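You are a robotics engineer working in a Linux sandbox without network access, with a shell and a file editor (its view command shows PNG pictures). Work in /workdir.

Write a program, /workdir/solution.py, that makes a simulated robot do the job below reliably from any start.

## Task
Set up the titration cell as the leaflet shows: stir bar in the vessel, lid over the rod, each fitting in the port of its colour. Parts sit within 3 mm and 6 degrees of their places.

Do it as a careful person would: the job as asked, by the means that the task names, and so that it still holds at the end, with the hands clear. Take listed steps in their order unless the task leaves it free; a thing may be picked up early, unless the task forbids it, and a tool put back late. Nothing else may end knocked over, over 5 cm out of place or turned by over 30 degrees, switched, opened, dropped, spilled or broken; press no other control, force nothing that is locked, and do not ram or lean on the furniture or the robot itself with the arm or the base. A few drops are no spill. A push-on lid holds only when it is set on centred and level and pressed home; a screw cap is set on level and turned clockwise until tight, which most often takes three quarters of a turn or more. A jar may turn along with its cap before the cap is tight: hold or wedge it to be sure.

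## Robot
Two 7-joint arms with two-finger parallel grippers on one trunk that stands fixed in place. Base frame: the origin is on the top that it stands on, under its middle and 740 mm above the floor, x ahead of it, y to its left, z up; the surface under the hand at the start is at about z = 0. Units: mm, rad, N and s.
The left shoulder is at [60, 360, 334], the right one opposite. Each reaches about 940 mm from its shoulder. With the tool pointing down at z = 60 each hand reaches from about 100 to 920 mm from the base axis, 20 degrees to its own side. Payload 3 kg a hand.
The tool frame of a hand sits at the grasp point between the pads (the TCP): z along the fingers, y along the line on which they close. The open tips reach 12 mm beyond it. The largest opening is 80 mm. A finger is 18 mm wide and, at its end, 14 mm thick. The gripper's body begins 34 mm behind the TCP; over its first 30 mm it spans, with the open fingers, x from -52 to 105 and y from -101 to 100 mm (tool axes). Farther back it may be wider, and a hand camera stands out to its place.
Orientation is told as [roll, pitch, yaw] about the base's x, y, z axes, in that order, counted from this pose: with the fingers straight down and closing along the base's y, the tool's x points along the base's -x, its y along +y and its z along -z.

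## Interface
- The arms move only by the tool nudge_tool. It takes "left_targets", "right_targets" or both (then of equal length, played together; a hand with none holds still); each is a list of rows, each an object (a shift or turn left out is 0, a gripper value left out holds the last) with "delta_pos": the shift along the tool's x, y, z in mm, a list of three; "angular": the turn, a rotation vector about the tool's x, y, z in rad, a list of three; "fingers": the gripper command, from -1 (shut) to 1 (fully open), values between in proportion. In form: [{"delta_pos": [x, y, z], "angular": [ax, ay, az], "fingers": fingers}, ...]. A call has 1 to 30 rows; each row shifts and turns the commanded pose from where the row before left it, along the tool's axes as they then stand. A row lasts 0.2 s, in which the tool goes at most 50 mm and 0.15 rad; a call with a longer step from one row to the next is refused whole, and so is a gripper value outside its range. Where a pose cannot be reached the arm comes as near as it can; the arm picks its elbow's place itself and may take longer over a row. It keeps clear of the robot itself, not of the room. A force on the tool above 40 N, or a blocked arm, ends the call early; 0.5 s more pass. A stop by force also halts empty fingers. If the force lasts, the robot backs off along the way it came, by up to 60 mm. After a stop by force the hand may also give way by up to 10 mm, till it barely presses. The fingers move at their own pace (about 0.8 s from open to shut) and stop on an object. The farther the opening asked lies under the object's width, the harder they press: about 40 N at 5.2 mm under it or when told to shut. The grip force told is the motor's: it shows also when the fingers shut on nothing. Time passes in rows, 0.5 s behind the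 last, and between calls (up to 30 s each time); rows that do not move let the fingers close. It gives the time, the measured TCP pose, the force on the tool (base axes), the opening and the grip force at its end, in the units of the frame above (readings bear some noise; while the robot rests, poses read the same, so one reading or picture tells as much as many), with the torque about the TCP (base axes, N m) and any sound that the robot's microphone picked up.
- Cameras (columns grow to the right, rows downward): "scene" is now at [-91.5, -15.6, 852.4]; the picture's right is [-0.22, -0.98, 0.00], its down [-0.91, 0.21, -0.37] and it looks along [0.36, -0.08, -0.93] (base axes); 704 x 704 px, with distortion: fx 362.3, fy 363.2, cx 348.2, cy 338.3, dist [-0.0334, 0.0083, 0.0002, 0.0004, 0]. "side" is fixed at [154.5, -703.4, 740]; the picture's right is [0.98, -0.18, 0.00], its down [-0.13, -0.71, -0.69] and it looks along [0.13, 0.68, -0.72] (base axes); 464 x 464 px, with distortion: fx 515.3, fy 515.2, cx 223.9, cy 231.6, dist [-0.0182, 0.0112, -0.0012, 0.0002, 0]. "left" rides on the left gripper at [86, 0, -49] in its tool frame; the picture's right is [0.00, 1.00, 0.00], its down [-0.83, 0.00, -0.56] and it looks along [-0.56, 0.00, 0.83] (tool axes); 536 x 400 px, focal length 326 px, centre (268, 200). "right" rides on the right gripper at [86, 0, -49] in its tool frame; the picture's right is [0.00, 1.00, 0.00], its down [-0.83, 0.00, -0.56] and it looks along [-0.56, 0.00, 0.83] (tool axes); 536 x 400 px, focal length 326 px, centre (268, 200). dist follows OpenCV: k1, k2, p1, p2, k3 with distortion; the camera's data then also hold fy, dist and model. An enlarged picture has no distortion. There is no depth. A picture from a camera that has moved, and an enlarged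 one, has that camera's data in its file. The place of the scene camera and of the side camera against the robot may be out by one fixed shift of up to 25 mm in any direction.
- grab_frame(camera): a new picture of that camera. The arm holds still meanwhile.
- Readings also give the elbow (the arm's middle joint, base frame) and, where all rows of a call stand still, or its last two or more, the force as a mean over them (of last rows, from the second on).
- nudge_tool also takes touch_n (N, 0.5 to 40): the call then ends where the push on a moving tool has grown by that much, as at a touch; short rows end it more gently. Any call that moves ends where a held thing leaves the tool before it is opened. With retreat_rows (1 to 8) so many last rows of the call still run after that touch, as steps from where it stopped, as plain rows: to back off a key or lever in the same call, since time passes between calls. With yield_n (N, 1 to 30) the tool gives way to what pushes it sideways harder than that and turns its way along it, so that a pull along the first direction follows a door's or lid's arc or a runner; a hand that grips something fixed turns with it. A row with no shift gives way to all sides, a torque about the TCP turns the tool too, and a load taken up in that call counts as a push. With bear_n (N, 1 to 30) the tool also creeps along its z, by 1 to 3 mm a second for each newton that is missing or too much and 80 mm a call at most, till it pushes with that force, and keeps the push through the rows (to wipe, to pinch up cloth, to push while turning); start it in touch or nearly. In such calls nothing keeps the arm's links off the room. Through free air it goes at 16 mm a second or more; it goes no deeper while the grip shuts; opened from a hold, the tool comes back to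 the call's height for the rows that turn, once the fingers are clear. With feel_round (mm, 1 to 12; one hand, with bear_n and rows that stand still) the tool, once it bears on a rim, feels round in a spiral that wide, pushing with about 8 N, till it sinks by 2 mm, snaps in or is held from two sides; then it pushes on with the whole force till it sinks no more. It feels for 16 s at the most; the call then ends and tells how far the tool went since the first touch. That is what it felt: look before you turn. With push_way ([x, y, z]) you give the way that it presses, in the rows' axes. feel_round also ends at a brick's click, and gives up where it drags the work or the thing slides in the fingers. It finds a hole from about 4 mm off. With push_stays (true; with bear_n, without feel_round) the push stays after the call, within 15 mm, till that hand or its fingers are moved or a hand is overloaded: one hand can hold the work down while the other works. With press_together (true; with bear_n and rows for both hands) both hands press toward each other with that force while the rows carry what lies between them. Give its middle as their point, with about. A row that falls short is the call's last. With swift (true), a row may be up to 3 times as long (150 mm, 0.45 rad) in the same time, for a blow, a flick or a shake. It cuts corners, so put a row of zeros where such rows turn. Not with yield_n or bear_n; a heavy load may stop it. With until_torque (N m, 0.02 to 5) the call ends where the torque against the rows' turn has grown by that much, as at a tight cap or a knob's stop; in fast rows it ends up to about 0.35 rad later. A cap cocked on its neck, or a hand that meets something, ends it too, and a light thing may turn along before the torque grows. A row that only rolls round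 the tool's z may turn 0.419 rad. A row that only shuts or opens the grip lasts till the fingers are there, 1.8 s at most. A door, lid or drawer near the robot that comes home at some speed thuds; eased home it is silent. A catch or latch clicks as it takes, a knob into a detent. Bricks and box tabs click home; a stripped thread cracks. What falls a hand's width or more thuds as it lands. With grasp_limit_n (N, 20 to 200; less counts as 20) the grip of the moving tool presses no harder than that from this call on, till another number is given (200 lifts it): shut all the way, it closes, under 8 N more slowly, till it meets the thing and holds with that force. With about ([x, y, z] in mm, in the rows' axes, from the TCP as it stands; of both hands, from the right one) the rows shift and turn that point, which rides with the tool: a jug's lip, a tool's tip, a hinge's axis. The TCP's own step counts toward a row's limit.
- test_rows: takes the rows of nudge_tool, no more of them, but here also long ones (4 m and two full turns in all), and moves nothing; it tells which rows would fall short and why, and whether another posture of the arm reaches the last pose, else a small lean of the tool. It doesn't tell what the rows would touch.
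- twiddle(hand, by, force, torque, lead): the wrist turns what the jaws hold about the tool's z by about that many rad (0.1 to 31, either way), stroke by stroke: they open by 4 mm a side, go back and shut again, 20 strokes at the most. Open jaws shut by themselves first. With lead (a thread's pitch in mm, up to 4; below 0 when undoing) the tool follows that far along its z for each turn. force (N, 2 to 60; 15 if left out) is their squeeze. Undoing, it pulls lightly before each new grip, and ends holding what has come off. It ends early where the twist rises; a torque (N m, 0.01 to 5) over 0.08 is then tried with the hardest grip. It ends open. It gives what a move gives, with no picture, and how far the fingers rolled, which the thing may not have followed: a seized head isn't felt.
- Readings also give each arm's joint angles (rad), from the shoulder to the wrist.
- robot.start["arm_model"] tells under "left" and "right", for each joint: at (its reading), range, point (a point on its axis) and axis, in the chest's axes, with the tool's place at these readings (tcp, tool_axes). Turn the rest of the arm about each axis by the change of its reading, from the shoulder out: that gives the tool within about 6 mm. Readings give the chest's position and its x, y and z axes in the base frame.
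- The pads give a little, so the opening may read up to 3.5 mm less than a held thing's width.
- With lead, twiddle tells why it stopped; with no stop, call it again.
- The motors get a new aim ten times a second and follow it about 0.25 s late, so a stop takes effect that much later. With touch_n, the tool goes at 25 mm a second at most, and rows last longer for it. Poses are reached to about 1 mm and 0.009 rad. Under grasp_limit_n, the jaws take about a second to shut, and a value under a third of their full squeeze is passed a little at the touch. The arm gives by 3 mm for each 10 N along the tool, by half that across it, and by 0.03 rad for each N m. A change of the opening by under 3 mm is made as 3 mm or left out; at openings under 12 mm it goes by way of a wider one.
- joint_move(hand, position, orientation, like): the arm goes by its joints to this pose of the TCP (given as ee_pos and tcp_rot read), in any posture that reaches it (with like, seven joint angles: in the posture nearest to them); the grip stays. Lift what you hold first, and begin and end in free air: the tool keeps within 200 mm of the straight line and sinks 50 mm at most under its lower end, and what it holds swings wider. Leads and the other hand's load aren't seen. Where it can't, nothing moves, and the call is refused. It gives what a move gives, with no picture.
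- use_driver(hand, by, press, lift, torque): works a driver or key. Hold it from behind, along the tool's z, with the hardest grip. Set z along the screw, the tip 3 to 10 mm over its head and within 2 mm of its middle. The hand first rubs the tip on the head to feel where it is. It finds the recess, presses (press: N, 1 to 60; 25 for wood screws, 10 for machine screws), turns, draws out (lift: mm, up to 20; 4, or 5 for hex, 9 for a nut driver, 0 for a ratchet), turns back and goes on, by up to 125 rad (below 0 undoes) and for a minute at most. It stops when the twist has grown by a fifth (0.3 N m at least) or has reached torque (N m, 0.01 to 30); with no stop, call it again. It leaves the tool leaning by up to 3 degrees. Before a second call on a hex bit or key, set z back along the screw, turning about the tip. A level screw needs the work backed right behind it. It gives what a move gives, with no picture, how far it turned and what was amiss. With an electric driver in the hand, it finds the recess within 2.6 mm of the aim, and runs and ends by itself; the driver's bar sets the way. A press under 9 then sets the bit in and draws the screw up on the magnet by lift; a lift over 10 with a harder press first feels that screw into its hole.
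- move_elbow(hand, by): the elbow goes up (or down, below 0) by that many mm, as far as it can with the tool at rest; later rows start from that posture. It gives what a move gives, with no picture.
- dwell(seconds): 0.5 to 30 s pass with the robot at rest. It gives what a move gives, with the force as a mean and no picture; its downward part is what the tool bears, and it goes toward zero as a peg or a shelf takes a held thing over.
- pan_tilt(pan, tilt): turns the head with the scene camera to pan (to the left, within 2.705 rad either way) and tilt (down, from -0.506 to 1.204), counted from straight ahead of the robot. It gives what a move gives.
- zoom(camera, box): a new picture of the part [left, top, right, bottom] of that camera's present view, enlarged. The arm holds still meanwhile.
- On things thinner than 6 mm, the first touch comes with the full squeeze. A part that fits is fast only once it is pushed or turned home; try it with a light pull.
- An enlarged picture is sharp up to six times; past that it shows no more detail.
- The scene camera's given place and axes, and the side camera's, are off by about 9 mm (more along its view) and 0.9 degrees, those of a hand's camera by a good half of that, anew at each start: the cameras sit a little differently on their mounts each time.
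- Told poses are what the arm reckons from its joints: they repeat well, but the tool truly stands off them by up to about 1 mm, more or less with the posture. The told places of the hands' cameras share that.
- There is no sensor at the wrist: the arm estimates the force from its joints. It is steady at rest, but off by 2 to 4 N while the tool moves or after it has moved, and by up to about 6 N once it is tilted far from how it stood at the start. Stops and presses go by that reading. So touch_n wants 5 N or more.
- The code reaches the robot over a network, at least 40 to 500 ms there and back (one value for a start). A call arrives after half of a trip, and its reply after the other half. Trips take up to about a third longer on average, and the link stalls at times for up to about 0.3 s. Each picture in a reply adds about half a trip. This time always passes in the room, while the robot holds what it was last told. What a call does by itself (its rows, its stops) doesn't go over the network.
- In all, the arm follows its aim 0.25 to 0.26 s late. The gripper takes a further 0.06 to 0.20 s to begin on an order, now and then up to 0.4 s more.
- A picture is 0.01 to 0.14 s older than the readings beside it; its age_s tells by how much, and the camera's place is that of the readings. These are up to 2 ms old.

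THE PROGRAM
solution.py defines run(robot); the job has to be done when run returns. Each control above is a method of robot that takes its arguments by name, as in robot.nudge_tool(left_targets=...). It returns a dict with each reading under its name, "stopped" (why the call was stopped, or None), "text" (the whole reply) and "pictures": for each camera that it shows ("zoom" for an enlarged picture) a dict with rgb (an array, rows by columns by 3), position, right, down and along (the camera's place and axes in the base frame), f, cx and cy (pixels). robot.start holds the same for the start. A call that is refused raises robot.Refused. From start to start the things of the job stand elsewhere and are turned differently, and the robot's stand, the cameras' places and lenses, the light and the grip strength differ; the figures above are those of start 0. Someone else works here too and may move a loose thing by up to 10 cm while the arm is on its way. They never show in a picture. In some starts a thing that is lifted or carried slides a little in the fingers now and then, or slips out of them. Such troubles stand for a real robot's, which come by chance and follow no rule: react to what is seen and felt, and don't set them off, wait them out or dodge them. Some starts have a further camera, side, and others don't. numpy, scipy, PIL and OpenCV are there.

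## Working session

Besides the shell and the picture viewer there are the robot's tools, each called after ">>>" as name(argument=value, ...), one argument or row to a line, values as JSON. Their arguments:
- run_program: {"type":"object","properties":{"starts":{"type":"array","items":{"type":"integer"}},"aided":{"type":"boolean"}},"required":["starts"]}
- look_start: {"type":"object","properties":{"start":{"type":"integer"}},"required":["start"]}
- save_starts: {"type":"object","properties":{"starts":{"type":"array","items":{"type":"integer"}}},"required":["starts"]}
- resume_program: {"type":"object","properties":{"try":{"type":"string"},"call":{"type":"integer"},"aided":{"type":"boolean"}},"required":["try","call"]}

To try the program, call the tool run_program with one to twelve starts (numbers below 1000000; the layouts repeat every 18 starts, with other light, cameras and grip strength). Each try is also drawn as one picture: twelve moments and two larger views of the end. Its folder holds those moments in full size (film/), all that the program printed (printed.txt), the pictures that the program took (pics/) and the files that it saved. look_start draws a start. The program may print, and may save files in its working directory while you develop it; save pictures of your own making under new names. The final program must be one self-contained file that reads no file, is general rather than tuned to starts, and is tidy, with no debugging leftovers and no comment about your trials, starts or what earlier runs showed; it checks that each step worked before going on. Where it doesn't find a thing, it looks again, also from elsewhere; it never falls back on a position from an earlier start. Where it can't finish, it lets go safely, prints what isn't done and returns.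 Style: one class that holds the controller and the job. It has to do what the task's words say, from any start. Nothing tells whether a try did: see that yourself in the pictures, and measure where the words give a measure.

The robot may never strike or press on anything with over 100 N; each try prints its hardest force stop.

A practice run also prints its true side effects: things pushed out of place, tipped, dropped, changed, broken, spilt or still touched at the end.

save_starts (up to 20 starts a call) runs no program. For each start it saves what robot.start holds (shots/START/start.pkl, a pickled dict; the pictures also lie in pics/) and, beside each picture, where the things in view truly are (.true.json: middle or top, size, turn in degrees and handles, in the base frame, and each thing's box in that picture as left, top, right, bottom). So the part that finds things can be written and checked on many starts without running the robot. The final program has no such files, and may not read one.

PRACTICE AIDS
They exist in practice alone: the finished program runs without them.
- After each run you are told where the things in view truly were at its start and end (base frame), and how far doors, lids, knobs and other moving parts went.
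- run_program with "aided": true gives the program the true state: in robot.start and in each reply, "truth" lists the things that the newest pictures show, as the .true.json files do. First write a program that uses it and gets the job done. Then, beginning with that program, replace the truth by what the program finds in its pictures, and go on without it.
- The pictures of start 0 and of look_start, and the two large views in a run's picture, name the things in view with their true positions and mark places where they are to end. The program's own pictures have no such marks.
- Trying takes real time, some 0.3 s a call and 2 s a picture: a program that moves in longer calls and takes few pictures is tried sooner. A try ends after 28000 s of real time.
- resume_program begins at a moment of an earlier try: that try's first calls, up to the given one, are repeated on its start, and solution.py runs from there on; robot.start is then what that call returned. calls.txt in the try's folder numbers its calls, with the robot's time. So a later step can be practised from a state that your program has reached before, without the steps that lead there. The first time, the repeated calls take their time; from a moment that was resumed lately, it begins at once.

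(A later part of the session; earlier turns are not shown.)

>>> run_program(
  starts=[21,22,23,26,27,28,31,32,34,35],
  aided=true,
)

```text
start 21: the program ran to its end; ended at 366 s after 268 calls; force stops 0; side effects: none; picture: runs/017_start21/film.png
truly, at the start (base frame, mm): cell stand middle [400.0, -61.0, 70.0], turned -156.0 degrees; titration vessel middle [416.0, 239.0, 43.0], turned 66.0 degrees; long stir bar middle [195.0, 210.0, 5.0], turned 20.0 degrees; cell lid middle [190.0, 405.0, 19.0], turned 175.0 degrees; electrode sleeve middle [170.0, 42.0, 98.0], turned -87.0 degrees; glass electrode middle [178.0, -117.0, 79.0], turned -87.0 degrees; dosing tip middle [174.0, -37.0, 81.0], turned -87.0 degrees; temperature probe middle [176.0, -77.0, 83.0], turned -87.0 degrees; drying tube middle [181.0, -157.0, 117.0], turned -87.0 degrees; port stopper middle [172.0, 2.0, 107.0], turned -87.0 degrees; leaflet middle [618.0, 78.0, 133.0], turned -92.0 degrees; keeper disc middle [418.0, -425.0, 12.0], turned -90.0 degrees; slotted carrier middle [273.0, -425.0, 18.0], turned -90.0 degrees; leaflet middle [621.0, -590.0, 133.0], turned -90.0 degrees; fitting holder middle [175.0, -57.0, 49.0], turned -87.0 degrees
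truly, at the end (base frame, mm): cell stand middle [400.0, -61.0, 70.0], turned -156.0 degrees; titration vessel middle [396.0, -49.0, 67.0], turned 54.0 degrees; long stir bar middle [395.0, -49.0, 33.0], turned 24.0 degrees; cell lid middle [401.0, -63.0, 121.0], turned -155.0 degrees; electrode sleeve middle [405.0, -72.0, 121.0], turned -20.0 degrees; glass electrode middle [405.0, -72.0, 114.0], turned 145.0 degrees; dosing tip middle [420.0, -46.0, 105.0], turned 41.0 degrees; temperature probe middle [376.0, -67.0, 107.0], turned -80.0 degrees; drying tube middle [399.0, -25.0, 140.0], turned 175.0 degrees; port stopper middle [373.0, -37.0, 131.0], turned 130.0 degrees
layout 3
calib left 5
calib right 5
seated stir bar [0.08 0.58 0.  ] 0 180.0
REFUSED joint_move it found no way there; nothing moved
not done: []
t 366.3 calls 268 pics 74 cpu 27

start 22: the program ran to its end; ended at 432 s after 267 calls; force stops 0; side effects: none; picture: runs/017_start22/film.png
truly, at the start (base frame, mm): cell stand middle [408.0, 224.0, 70.0], turned 58.0 degrees; titration vessel middle [166.0, 515.0, 43.0], turned 152.0 degrees; long stir bar middle [158.0, 675.0, 5.0], turned -1.0 degrees; cell lid middle [324.0, 493.0, 19.0], turned -138.0 degrees; electrode sleeve middle [236.0, 327.0, 98.0], turned -91.0 degrees; glass electrode middle [233.0, 167.0, 79.0], turned -91.0 degrees; dosing tip middle [234.0, 247.0, 81.0], turned -91.0 degrees; temperature probe middle [233.0, 207.0, 83.0], turned -91.0 degrees; drying tube middle [232.0, 127.0, 117.0], turned -91.0 degrees; port stopper middle [235.0, 287.0, 107.0], turned -91.0 degrees; leaflet middle [619.0, 394.0, 133.0], turned -91.0 degrees; keeper disc middle [418.0, -125.0, 12.0], turned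 -90.0 degrees
truly, at the end (base frame, mm): cell stand middle [408.0, 224.0, 70.0], turned 58.0 degrees; titration vessel middle [419.0, 217.0, 67.0], turned 74.0 degrees; long stir bar middle [419.0, 218.0, 33.0], turned -121.0 degrees; cell lid middle [406.0, 224.0, 121.0], turned 57.0 degrees; electrode sleeve middle [397.0, 230.0, 121.0], turned -65.0 degrees; glass electrode middle [397.0, 229.0, 114.0], turned -78.0 degrees; dosing tip middle [399.0, 201.0, 105.0], turned -63.0 degrees; temperature probe middle [425.0, 240.0, 107.0], turned 147.0 degrees; drying tube middle [427.0, 193.0, 140.0], turned 27.0 degrees; port stopper middle [444.0, 217.0, 131.0], turned 116.0 degrees
layout 4
calib left 5
calib right 5
seated stir bar [0.4  0.62 0.  ] 0 -180.0
sleeve: the right arm finds no free way
sleeve: the right arm finds no free way
REFUSED joint_move it found no way there; nothing moved
sleeve: the right arm was stopped on its way
not done: []
t 431.8 calls 267 pics 74 cpu 97

start 23: the program ran to its end; ended at 357 s after 251 calls; force stops 0; side effects: none; picture: runs/017_start23/film.png
truly, at the start (base frame, mm): cell stand middle [409.0, -1.0, 70.0], turned 48.0 degrees; titration vessel middle [381.0, 205.0, 43.0], turned 90.0 degrees; long stir bar middle [306.0, 193.0, 5.0], turned 22.0 degrees; cell lid middle [182.0, 179.0, 19.0], turned -117.0 degrees; electrode sleeve middle [172.0, -52.0, 98.0], turned -98.0 degrees; glass electrode middle [151.0, -210.0, 79.0], turned -98.0 degrees; dosing tip middle [161.0, -131.0, 81.0], turned -98.0 degrees; temperature probe middle [156.0, -171.0, 83.0], turned -98.0 degrees; drying tube middle [145.0, -250.0, 117.0], turned -98.0 degrees; port stopper middle [167.0, -91.0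, 107.0], turned -98.0 degrees; leaflet middle [622.0, -50.0, 133.0], turned -90.0 degrees; fitting holder middle [159.0, -151.0, 49.0], turned -98.0 degrees
truly, at the end (base frame, mm): cell stand middle [409.0, -1.0, 70.0], turned 48.0 degrees; titration vessel middle [418.0, -9.0, 67.0], turned -102.0 degrees; long stir bar middle [419.0, -9.0, 33.0], turned 48.0 degrees; cell lid middle [408.0, 0.0, 121.0], turned 48.0 degrees; electrode sleeve middle [401.0, 6.0, 121.0], turned -58.0 degrees; glass electrode middle [401.0, 6.0, 114.0], turned 125.0 degrees; dosing tip middle [397.0, -23.0, 105.0], turned 33.0 degrees; temperature probe middle [429.0, 13.0, 107.0], turned 150.0 degrees; drying tube middle [424.0, -35.0, 140.0], turned -148.0 degrees; port stopper middle [443.0, -13.0, 131.0], turned -10.0 degrees
layout 5
calib left 5
calib right 5
seated stir bar [-0.29  1.36  0.  ] 0 -7.105427357601002e-15
sleeve: the sleeve does not go down into its place
SLID sleeve [-0.29  0.04 -0.2 ] tilt 5 open 21.4 t 198.9
SLID sleeve [0.2 0.9 0.3] tilt 5 open 21.4 t 200.2
SLID electrode [-0.07 -1.12 -2.24] tilt 0 open 15.0 t 340.5
not done: []
t 356.8 calls 251 pics 76 cpu 23

start 26: the program ran to its end; ended at 440 s after 286 calls; force stops 0; side effects: none; picture: runs/017_start26/film.png
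truly, at the start (base frame, mm): cell stand middle [380.0, 46.0, 70.0], turned -98.0 degrees; titration vessel middle [150.0, 65.0, 43.0], turned 38.0 degrees; long stir bar middle [194.0, 282.0, 5.0], turned 6.0 degrees; cell lid middle [343.0, 212.0, 19.0], turned 140.0 degrees; electrode sleeve middle [233.0, -62.0, 98.0], turned -120.0 degrees; glass electrode middle [154.0, -202.0, 79.0], turned -120.0 degrees; dosing tip middle [193.0, -132.0, 81.0], turned -120.0 degrees; temperature probe middle [174.0, -167.0, 83.0], turned -120.0 degrees; drying tube middle [134.0, -236.0, 117.0], turned -120.0 degrees; port stopper middle [213.0, -97.0, 107.0], turned -120.0 degrees; leaflet middle [593.0, 116.0, 133.0], turned -84.0 degrees
truly, at the end (base frame, mm): cell stand middle [380.0, 46.0, 70.0], turned -98.0 degrees; titration vessel middle [368.0, 48.0, 67.0], turned 7.0 degrees; long stir bar middle [368.0, 48.0, 33.0], turned -98.0 degrees; cell lid middle [383.0, 46.0, 121.0], turned -99.0 degrees; electrode sleeve middle [393.0, 44.0, 121.0], turned -24.0 degrees; glass electrode middle [394.0, 45.0, 114.0], turned -114.0 degrees; dosing tip middle [380.0, 71.0, 105.0], turned 31.0 degrees; temperature probe middle [372.0, 24.0, 107.0], turned 156.0 degrees; drying tube middle [351.0, 67.0, 140.0], turned 52.0 degrees; port stopper middle [346.0, 37.0, 131.0], turned 21.0 degrees
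layout 8
calib left 5
calib right 5
relayed stir bar
seated stir bar [0.38 0.26 0.  ] 0 0.0
not done: []
t 439.7 calls 286 pics 80 cpu 31

start 27: the program ran to its end; ended at 405 s after 280 calls; force stops 0; side effects: none; picture: runs/017_start27/film.png
truly, at the start (base frame, mm): cell stand middle [395.0, 381.0, 70.0], turned 45.0 degrees; titration vessel middle [421.0, 671.0, 43.0], turned 171.0 degrees; long stir bar middle [242.0, 639.0, 5.0], turned -123.0 degrees; cell lid middle [187.0, 504.0, 19.0], turned 122.0 degrees; electrode sleeve middle [211.0, 237.0, 98.0], turned -118.0 degrees; glass electrode middle [137.0, 96.0, 79.0], turned -118.0 degrees; dosing tip middle [174.0, 167.0, 81.0], turned -118.0 degrees; temperature probe middle [156.0, 131.0, 83.0], turned -118.0 degrees; drying tube middle [119.0, 60.0, 117.0], turned -118.0 degrees; port stopper middle [193.0, 202.0, 107.0], turned -118.0 degrees; leaflet middle [622.0, 350.0, 133.0], turned -90.0 degrees; keeper disc middle [418.0, -125.0, 12.0], turned -90.0 degrees; leaflet middle [622.0, -290.0, 133.0], turned -90.0 degrees
truly, at the end (base frame, mm): cell stand middle [395.0, 381.0, 70.0], turned 45.0 degrees; titration vessel middle [404.0, 373.0, 67.0], turned 60.0 degrees; long stir bar middle [404.0, 371.0, 33.0], turned -136.0 degrees; cell lid middle [394.0, 383.0, 121.0], turned 46.0 degrees; electrode sleeve middle [386.0, 390.0, 121.0], turned 132.0 degrees; glass electrode middle [386.0, 390.0, 114.0], turned 62.0 degrees; dosing tip middle [382.0, 361.0, 105.0], turned 32.0 degrees; temperature probe middle [416.0, 395.0, 107.0], turned -89.0 degrees; drying tube middle [409.0, 348.0, 140.0], turned 46.0 degrees; port stopper middle [429.0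, 369.0, 131.0], turned -132.0 degrees
layout 9
calib left 5
calib right 5
seated stir bar [ 0.16 -1.16  0.  ] 0 -181.0
REFUSED joint_move it found no way there; nothing moved
REFUSED joint_move it found no way there; nothing moved
not done: []
t 405.0 calls 280 pics 74 cpu 27

start 28: the program ran to its end; ended at 420 s after 276 calls; force stops 0; side effects: none; picture: runs/017_start28/film.png
truly, at the start (base frame, mm): cell stand middle [224.0, 149.0, 70.0], turned 151.0 degrees; titration vessel middle [441.0, 148.0, 43.0], turned 111.0 degrees; long stir bar middle [371.0, 424.0, 5.0], turned 172.0 degrees; cell lid middle [205.0, 343.0, 19.0], turned -46.0 degrees; electrode sleeve middle [131.0, -46.0, 98.0], turned -57.0 degrees; glass electrode middle [218.0, -180.0, 79.0], turned -57.0 degrees; dosing tip middle [175.0, -113.0, 81.0], turned -57.0 degrees; temperature probe middle [196.0, -147.0, 83.0], turned -57.0 degrees; drying tube middle [240.0, -214.0, 117.0], turned -57.0 degrees; port stopper middle [153.0, -80.0, 107.0], turned -57.0 degrees; leaflet middle [620.0, 94.0, 133.0], turned -90.0 degrees
truly, at the end (base frame, mm): cell stand middle [224.0, 149.0, 70.0], turned 151.0 degrees; titration vessel middle [230.0, 161.0, 67.0], turned -29.0 degrees; long stir bar middle [231.0, 160.0, 33.0], turned 152.0 degrees; cell lid middle [222.0, 147.0, 121.0], turned 152.0 degrees; electrode sleeve middle [218.0, 138.0, 121.0], turned -148.0 degrees; glass electrode middle [218.0, 138.0, 114.0], turned -43.0 degrees; dosing tip middle [246.0, 142.0, 105.0], turned 3.0 degrees; temperature probe middle [205.0, 164.0, 107.0], turned 91.0 degrees; drying tube middle [252.0, 171.0, 140.0], turned -73.0 degrees; port stopper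 middle [226.0, 184.0, 131.0], turned -87.0 degrees
layout 10
calib left 5
calib right 5
relayed stir bar
seated stir bar [ 0.94 -0.93  0.  ] 0 1.0
lid: the fingers met something beside the lid
SLID lid [  1.5    0.8  -15.15] tilt 16 open 12.5 t 213.5
SLID lid [-1.35  0.13  0.49] tilt 17 open 12.5 t 221.3
SLID lid [-0.22 -0.56 -0.6 ] tilt 17 open 12.5 t 222.4
not done: []
t 420.1 calls 276 pics 82 cpu 25

start 31: the program ran to its end; ended at 371 s after 250 calls; force stops 0; side effects: none; picture: runs/017_start31/film.png
truly, at the start (base frame, mm): cell stand middle [416.0, -11.0, 70.0], turned 0.0 degrees; titration vessel middle [246.0, 65.0, 43.0], turned 122.0 degrees; long stir bar middle [344.0, 93.0, 5.0], turned -120.0 degrees; cell lid middle [388.0, 357.0, 19.0], turned -48.0 degrees; electrode sleeve middle [218.0, -100.0, 98.0], turned -97.0 degrees; glass electrode middle [200.0, -259.0, 79.0], turned -97.0 degrees; dosing tip middle [209.0, -179.0, 81.0], turned -97.0 degrees; temperature probe middle [204.0, -219.0, 83.0], turned -97.0 degrees; drying tube middle [195.0, -298.0, 117.0], turned -97.0 degrees; port stopper middle [214.0, -139.0, 107.0], turned -97.0 degrees; leaflet middle [603.0, 83.0, 133.0], turned -89.0 degrees; keeper disc middle [418.0, -475.0, 12.0], turned -90.0 degrees; slotted carrier middle [273.0, -475.0, 18.0], turned -90.0 degrees; leaflet middle [622.0, -640.0, 133.0], turned -90.0 degrees; fitting holder middle [207.0, -199.0, 49.0], turned -97.0 degrees; basket foot middle [278.0, -640.0, 74.0], turned -90.0 degrees
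truly, at the end (base frame, mm): cell stand middle [416.0, -11.0, 70.0], turned 0.0 degrees; titration vessel middle [416.0, -24.0, 67.0], turned -165.0 degrees; long stir bar middle [415.0, -24.0, 33.0], turned 0.0 degrees; cell lid middle [415.0, -8.0, 121.0], turned -1.0 degrees; electrode sleeve middle [416.0, 2.0, 121.0], turned -121.0 degrees; glass electrode middle [415.0, 2.0, 114.0], turned -135.0 degrees; dosing tip middle [391.0, -15.0, 105.0], turned -141.0 degrees; temperature probe middle [439.0, -16.0, 107.0], turned -76.0 degrees; drying tube middle [399.0, -43.0, 140.0], turned -1.0 degrees; port stopper middle [429.0, -43.0, 131.0], turned -76.0 degrees
layout 13
calib left 5
calib right 5
seated stir bar [0.  0.5 0. ] 0 0.0
not done: []
t 371.3 calls 250 pics 74 cpu 21

start 32: the program ran to its end; ended at 385 s after 247 calls; force stops 0; side effects: none; picture: runs/017_start32/film.png
truly, at the start (base frame, mm): cell stand middle [174.0, 198.0, 70.0], turned -130.0 degrees; titration vessel middle [317.0, 423.0, 43.0], turned -172.0 degrees; long stir bar middle [468.0, 370.0, 5.0], turned 71.0 degrees; cell lid middle [352.0, 293.0, 19.0], turned -95.0 degrees; electrode sleeve middle [275.0, 16.0, 98.0], turned -75.0 degrees; glass electrode middle [316.0, -138.0, 79.0], turned -75.0 degrees; dosing tip middle [296.0, -61.0, 81.0], turned -75.0 degrees; temperature probe middle [306.0, -100.0, 83.0], turned -75.0 degrees; drying tube middle [327.0, -177.0, 117.0], turned -75.0 degrees; port stopper middle [286.0, -22.0, 107.0], turned -75.0 degrees; leaflet middle [622.0, 150.0, 133.0], turned -90.0 degrees; fitting holder middle [301.0, -80.0, 49.0], turned -75.0 degrees; keeper disc middle [418.0, -325.0, 12.0],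 turned -90.0 degrees
truly, at the end (base frame, mm): cell stand middle [174.0, 198.0, 70.0], turned -130.0 degrees; titration vessel middle [164.0, 206.0, 67.0], turned -115.0 degrees; long stir bar middle [164.0, 206.0, 33.0], turned 50.0 degrees; cell lid middle [176.0, 196.0, 121.0], turned -131.0 degrees; electrode sleeve middle [183.0, 190.0, 121.0], turned 6.0 degrees; glass electrode middle [183.0, 190.0, 114.0], turned -144.0 degrees; dosing tip middle [186.0, 218.0, 105.0], turned 19.0 degrees; temperature probe middle [155.0, 182.0, 107.0], turned -86.0 degrees; drying tube middle [159.0, 230.0, 140.0], turned -11.0 degrees; port stopper middle [139.0, 208.0, 131.0], turned -178.0 degrees
layout 14
calib left 0
calib right 3
relayed stir bar
seated stir bar [-0.42 -0.03  0.  ] 0 180.0
not done: []
t 384.6 calls 247 pics 73 cpu 34

start 34: the program ran to its end; ended at 403 s after 278 calls; force stops 0; side effects: none; picture: runs/017_start34/film.png
truly, at the start (base frame, mm): cell stand middle [268.0, 165.0, 70.0], turned -173.0 degrees; titration vessel middle [121.0, -131.0, 43.0], turned -135.0 degrees; long stir bar middle [90.0, 192.0, 5.0], turned 55.0 degrees; cell lid middle [248.0, 411.0, 19.0], turned -93.0 degrees; electrode sleeve middle [235.0, -38.0, 98.0], turned -71.0 degrees; glass electrode middle [287.0, -189.0, 79.0], turned -71.0 degrees; dosing tip middle [261.0, -114.0, 81.0], turned -71.0 degrees; temperature probe middle [274.0, -152.0, 83.0], turned -71.0 degrees; drying tube middle [301.0, -227.0, 117.0], turned -71.0 degrees; port stopper middle [248.0, -76.0, 107.0], turned -71.0 degrees; leaflet middle [518.0, -104.0, 133.0], turned -96.0 degrees; fitting holder middle [268.0, -133.0, 49.0], turned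 -71.0 degrees
truly, at the end (base frame, mm): cell stand middle [268.0, 165.0, 70.0], turned -173.0 degrees; titration vessel middle [267.0, 177.0, 67.0], turned -98.0 degrees; long stir bar middle [267.0, 177.0, 33.0], turned -173.0 degrees; cell lid middle [268.0, 162.0, 121.0], turned -173.0 degrees; electrode sleeve middle [269.0, 152.0, 121.0], turned -35.0 degrees; glass electrode middle [269.0, 152.0, 114.0], turned 7.0 degrees; dosing tip middle [291.0, 172.0, 105.0], turned -139.0 degrees; temperature probe middle [243.0, 166.0, 107.0], turned -67.0 degrees; drying tube middle [278.0, 199.0, 140.0], turned -47.0 degrees; port stopper middle [249.0, 195.0, 131.0], turned -69.0 degrees
layout 16
calib left 5
calib right 5
relayed stir bar
seated stir bar [ 0.52 -0.41  0.  ] 0 0.0
not done: []
t 403.0 calls 278 pics 80 cpu 44

start 35: the program ran to its end; ended at 509 s after 303 calls; force stops 0; side effects: none; picture: runs/017_start35/film.png
truly, at the start (base frame, mm): cell stand middle [190.0, 75.0, 70.0], turned 61.0 degrees; titration vessel middle [107.0, 225.0, 43.0], turned 105.0 degrees; long stir bar middle [213.0, 266.0, 5.0], turned 70.0 degrees; cell lid middle [374.0, 142.0, 19.0], turned 154.0 degrees; electrode sleeve middle [346.0, -23.0, 98.0], turned -68.0 degrees; glass electrode middle [405.0, -172.0, 79.0], turned -68.0 degrees; dosing tip middle [375.0, -97.0, 81.0], turned -68.0 degrees; temperature probe middle [390.0, -135.0, 83.0], turned -68.0 degrees; drying tube middle [419.0, -209.0, 117.0], turned -68.0 degrees; port stopper middle [361.0, -60.0, 107.0], turned -68.0 degrees; leaflet middle [596.0, 51.0, 133.0], turned -88.0 degrees; leaflet middle [622.0, -590.0, 133.0], turned -90.0 degrees; keeper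 disc middle [418.0, -425.0, 12.0], turned -90.0 degrees
truly, at the end (base frame, mm): cell stand middle [190.0, 75.0, 70.0], turned 61.0 degrees; titration vessel middle [201.0, 69.0, 67.0], turned 166.0 degrees; long stir bar middle [201.0, 70.0, 33.0], turned 61.0 degrees; cell lid middle [187.0, 77.0, 121.0], turned 62.0 degrees; electrode sleeve middle [178.0, 81.0, 121.0], turned 122.0 degrees; glass electrode middle [178.0, 81.0, 114.0], turned 2.0 degrees; dosing tip middle [182.0, 52.0, 105.0], turned 96.0 degrees; temperature probe middle [204.0, 94.0, 107.0], turned -47.0 degrees; drying tube middle [211.0, 47.0, 140.0], turned -148.0 degrees; port stopper middle [225.0, 73.0, 131.0], turned 0.0 degrees
layout 17
calib left 5
calib right 5
relayed stir bar
DROPPED stir bar {'name': 'long stir bar', 'centre': [240.0, -118.0, 5.0], 'size': [30.0, 10.0, 10.0], 'yaw': -135.0, 'tilt': 0, 'foot_top_z': [0.0, 10.0]} t 198.3
   after {'name': 'long stir bar', 'centre': [240.0, -118.0, 5.0], 'size': [30.0, 10.0, 10.0], 'yaw': -135.0, 'tilt': 0, 'foot_top_z': [0.0, 10.0]}
   after {'name': 'long stir bar', 'centre': [240.0, -118.0, 5.0], 'size': [30.0, 10.0, 10.0], 'yaw': -135.0, 'tilt': 0, 'foot_top_z': [0.0, 10.0]}
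stir bar: dropped
seated stir bar [0.07 0.06 0.  ] 0 0.0
not done: []
t 508.5 calls 303 pics 86 cpu 26
```

```bash
cd /workdir && ls -la . src dev runs | head -120 && wc -l src/*.py dev/*.py
```

```text
.:
total 80
drwxr-xr-x  9 agent agent  4096 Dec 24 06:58 .
drwxr-xr-x 22 root  root   4096 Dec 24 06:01 ..
drwxr-xr-x  2 agent agent  4096 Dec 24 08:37 dev
drwxr-xr-x  2 agent agent  4096 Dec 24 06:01 pics
drwxr-xr-x 36 agent agent  4096 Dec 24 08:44 runs
drwxr-xr-x 38 agent agent  4096 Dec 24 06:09 shots
-rw-r--r--  1 agent agent 42983 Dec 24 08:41 solution.py
drwxr-xr-x  2 agent agent  4096 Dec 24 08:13 src
drwxr-xr-x  3 agent agent  4096 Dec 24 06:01 start0
drwxr-xr-x  2 agent agent  4096 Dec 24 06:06 v

dev:
total 260
drwxr-xr-x 2 agent agent   4096 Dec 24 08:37 .
drwxr-xr-x 9 agent agent   4096 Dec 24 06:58 ..
-rw-r--r-- 1 agent agent   1250 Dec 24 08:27 L.py
-rw-r--r-- 1 agent agent   3122 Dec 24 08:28 aided.py
-rw-r--r-- 1 agent agent   4204 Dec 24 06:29 base.py
-rw-r--r-- 1 agent agent 106428 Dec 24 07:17 bound.pkl
-rw-r--r-- 1 agent agent    541 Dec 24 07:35 build.py
-rw-r--r-- 1 agent agent   1225 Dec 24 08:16 drop.py
-rw-r--r-- 1 agent agent   1644 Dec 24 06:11 e1.py
-rw-r--r-- 1 agent agent   2279 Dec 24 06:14 e2.py
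-rw-r--r-- 1 agent agent   1255 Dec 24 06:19 e3.py
-rw-r--r-- 1 agent agent   3982 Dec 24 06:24 e4.py
-rw-r--r-- 1 agent agent   4594 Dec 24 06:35 e5.py
-rw-r--r-- 1 agent agent   1123 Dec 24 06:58 e6.py
-rw-r--r-- 1 agent agent   1702 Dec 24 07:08 e7.py
-rw-r--r-- 1 agent agent    961 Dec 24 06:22 g1.pkl
-rw-r--r-- 1 agent agent   1288 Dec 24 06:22 g1.py
-rw-r--r-- 1 agent agent   2336 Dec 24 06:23 g2.py
-rw-r--r-- 1 agent agent   3210 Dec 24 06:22 geo.py
-rw-r--r-- 1 agent agent    342 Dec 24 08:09 k1.py
-rw-r--r-- 1 agent agent    628 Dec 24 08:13 k2.py
-rw-r--r-- 1 agent agent    467 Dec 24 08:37 k3.py
-rw-r--r-- 1 agent agent   2074 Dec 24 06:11 kin.py
-rw-r--r-- 1 agent agent   2065 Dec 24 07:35 log.py
-rw-r--r-- 1 agent agent    843 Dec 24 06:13 mont.py
-rw-r--r-- 1 agent agent   1145 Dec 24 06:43 o1.py
-rw-r--r-- 1 agent agent   2147 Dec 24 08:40 p1.py
-rw-r--r-- 1 agent agent   1073 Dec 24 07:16 p2.py
-rw-r--r-- 1 agent agent   1182 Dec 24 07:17 p3.py
-rw-r--r-- 1 agent agent   3012 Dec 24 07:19 p4.py
-rw-r--r-- 1 agent agent    804 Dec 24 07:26 p5.py
-rw-r--r-- 1 agent agent    958 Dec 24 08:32 p6.py
-rw-r--r-- 1 agent agent    340 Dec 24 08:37 pall.sh
-rw-r--r-- 1 agent agent    596 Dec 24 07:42 r1.py
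-rw-r--r-- 1 agent agent    616 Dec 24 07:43 r2.py
-rw-r--r-- 1 agent agent    435 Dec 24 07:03 t1.py
-rw-r--r-- 1 agent agent    735 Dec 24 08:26 tr.py
-rw-r--r-- 1 agent agent   1310 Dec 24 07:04 tw.py

runs:
total 144
drwxr-xr-x 36 agent agent 4096 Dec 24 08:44 .
drwxr-xr-x  9 agent agent 4096 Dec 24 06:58 ..
drwxr-xr-x  4 agent agent 4096 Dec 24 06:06 002_start0
drwxr-xr-x  4 agent agent 4096 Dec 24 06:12 004_start0
drwxr-xr-x  4 agent agent 4096 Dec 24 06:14 005_start0
drwxr-xr-x  4 agent agent 4096 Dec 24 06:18 006_start7
drwxr-xr-x  4 agent agent 4096 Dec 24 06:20 007_start4
drwxr-xr-x  4 agent agent 4096 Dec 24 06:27 008_start11
drwxr-xr-x  4 agent agent 4096 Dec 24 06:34 009_start11
drwxr-xr-x  4 agent agent 4096 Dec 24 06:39 010_start11
drwxr-xr-x  4 agent agent 4096 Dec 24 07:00 011_start11
drwxr-xr-x  4 agent agent 4096 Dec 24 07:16 012_start9
drwxr-xr-x  4 agent agent 4096 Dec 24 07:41 013_start0
drwxr-xr-x  4 agent agent 4096 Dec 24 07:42 013_start14
drwxr-xr-x  4 agent agent 4096 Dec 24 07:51 014_start0
drwxr-xr-x  4 agent agent 4096 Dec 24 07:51 014_start18
drwxr-xr-x  4 agent agent 4096 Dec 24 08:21 015_start14
drwxr-xr-x  4 agent agent 4096 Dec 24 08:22 015_start16
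drwxr-xr-x  4 agent agent 4096 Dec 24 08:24 015_start18
drwxr-xr-x  4 agent agent 4096 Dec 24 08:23 015_start3
drwxr-xr-x  4 agent agent 4096 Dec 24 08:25 015_start36
drwxr-xr-x  4 agent agent 4096 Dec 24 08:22 015_start4
drwxr-xr-x  4 agent agent 4096 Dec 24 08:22 015_start7
drwxr-xr-x  4 agent agent 4096 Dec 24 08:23 015_start8
drwxr-xr-x  4 agent agent 4096 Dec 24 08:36 016_start13
drwxr-xr-x  4 agent agent 4096 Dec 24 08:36 016_start31
drwxr-xr-x  4 agent agent 4096 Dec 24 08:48 017_start21
drwxr-xr-x  4 agent agent 4096 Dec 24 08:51 017_start22
drwxr-xr-x  4 agent agent 4096 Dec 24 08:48 017_start23
drwxr-xr-x  4 agent agent 4096 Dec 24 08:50 017_start26
drwxr-xr-x  4 agent agent 4096 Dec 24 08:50 017_start27
drwxr-xr-x  4 agent agent 4096 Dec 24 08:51 017_start28
drwxr-xr-x  4 agent agent 4096 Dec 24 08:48 017_start31
drwxr-xr-x  4 agent agent 4096 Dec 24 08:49 017_start32
drwxr-xr-x  4 agent agent 4096 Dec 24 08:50 017_start34
drwxr-xr-x  4 agent agent 4096 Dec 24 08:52 017_start35

src:
total 52
drwxr-xr-x 2 agent agent  4096 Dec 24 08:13 .
drwxr-xr-x 9 agent agent  4096 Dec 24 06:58 ..
-rw-r--r-- 1 agent agent  5860 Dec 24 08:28 a_head.py
-rw-r--r-- 1 agent agent 16546 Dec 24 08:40 b_motion.py
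-rw-r--r-- 1 agent agent  6676 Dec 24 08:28 c_plan.py
-rw-r--r-- 1 agent agent  7404 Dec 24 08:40 e_job.py
  143 src/a_head.py
  317 src/b_motion.py
  117 src/c_plan.py
  170 src/e_job.py
   21 dev/L.py
   51 dev/aided.py
   71 dev/base.py
    8 dev/build.py
   20 dev/drop.py
   33 dev/e1.py
   43 dev/e2.py
   26 dev/e3.py
   51 dev/e4.py
   60 dev/e5.py
   16 dev/e6.py
   20 dev/e7.py
   25 dev/g1.py
   36 dev/g2.py
   53 dev/geo.py
    5 dev/k1.py
   10 dev/k2.py
    6 dev/k3.py
   46 dev/kin.py
   37 dev/log.py
   15 dev/mont.py
   20 dev/o1.py
   34 dev/p1.py
   19 dev/p2.py
   16 dev/p3.py
   41 dev/p4.py
   15 dev/p5.py
   20 dev/p6.py
   11 dev/r1.py
    9 dev/r2.py
   10 dev/t1.py
    7 dev/tr.py
   16 dev/tw.py
 1618 total
```

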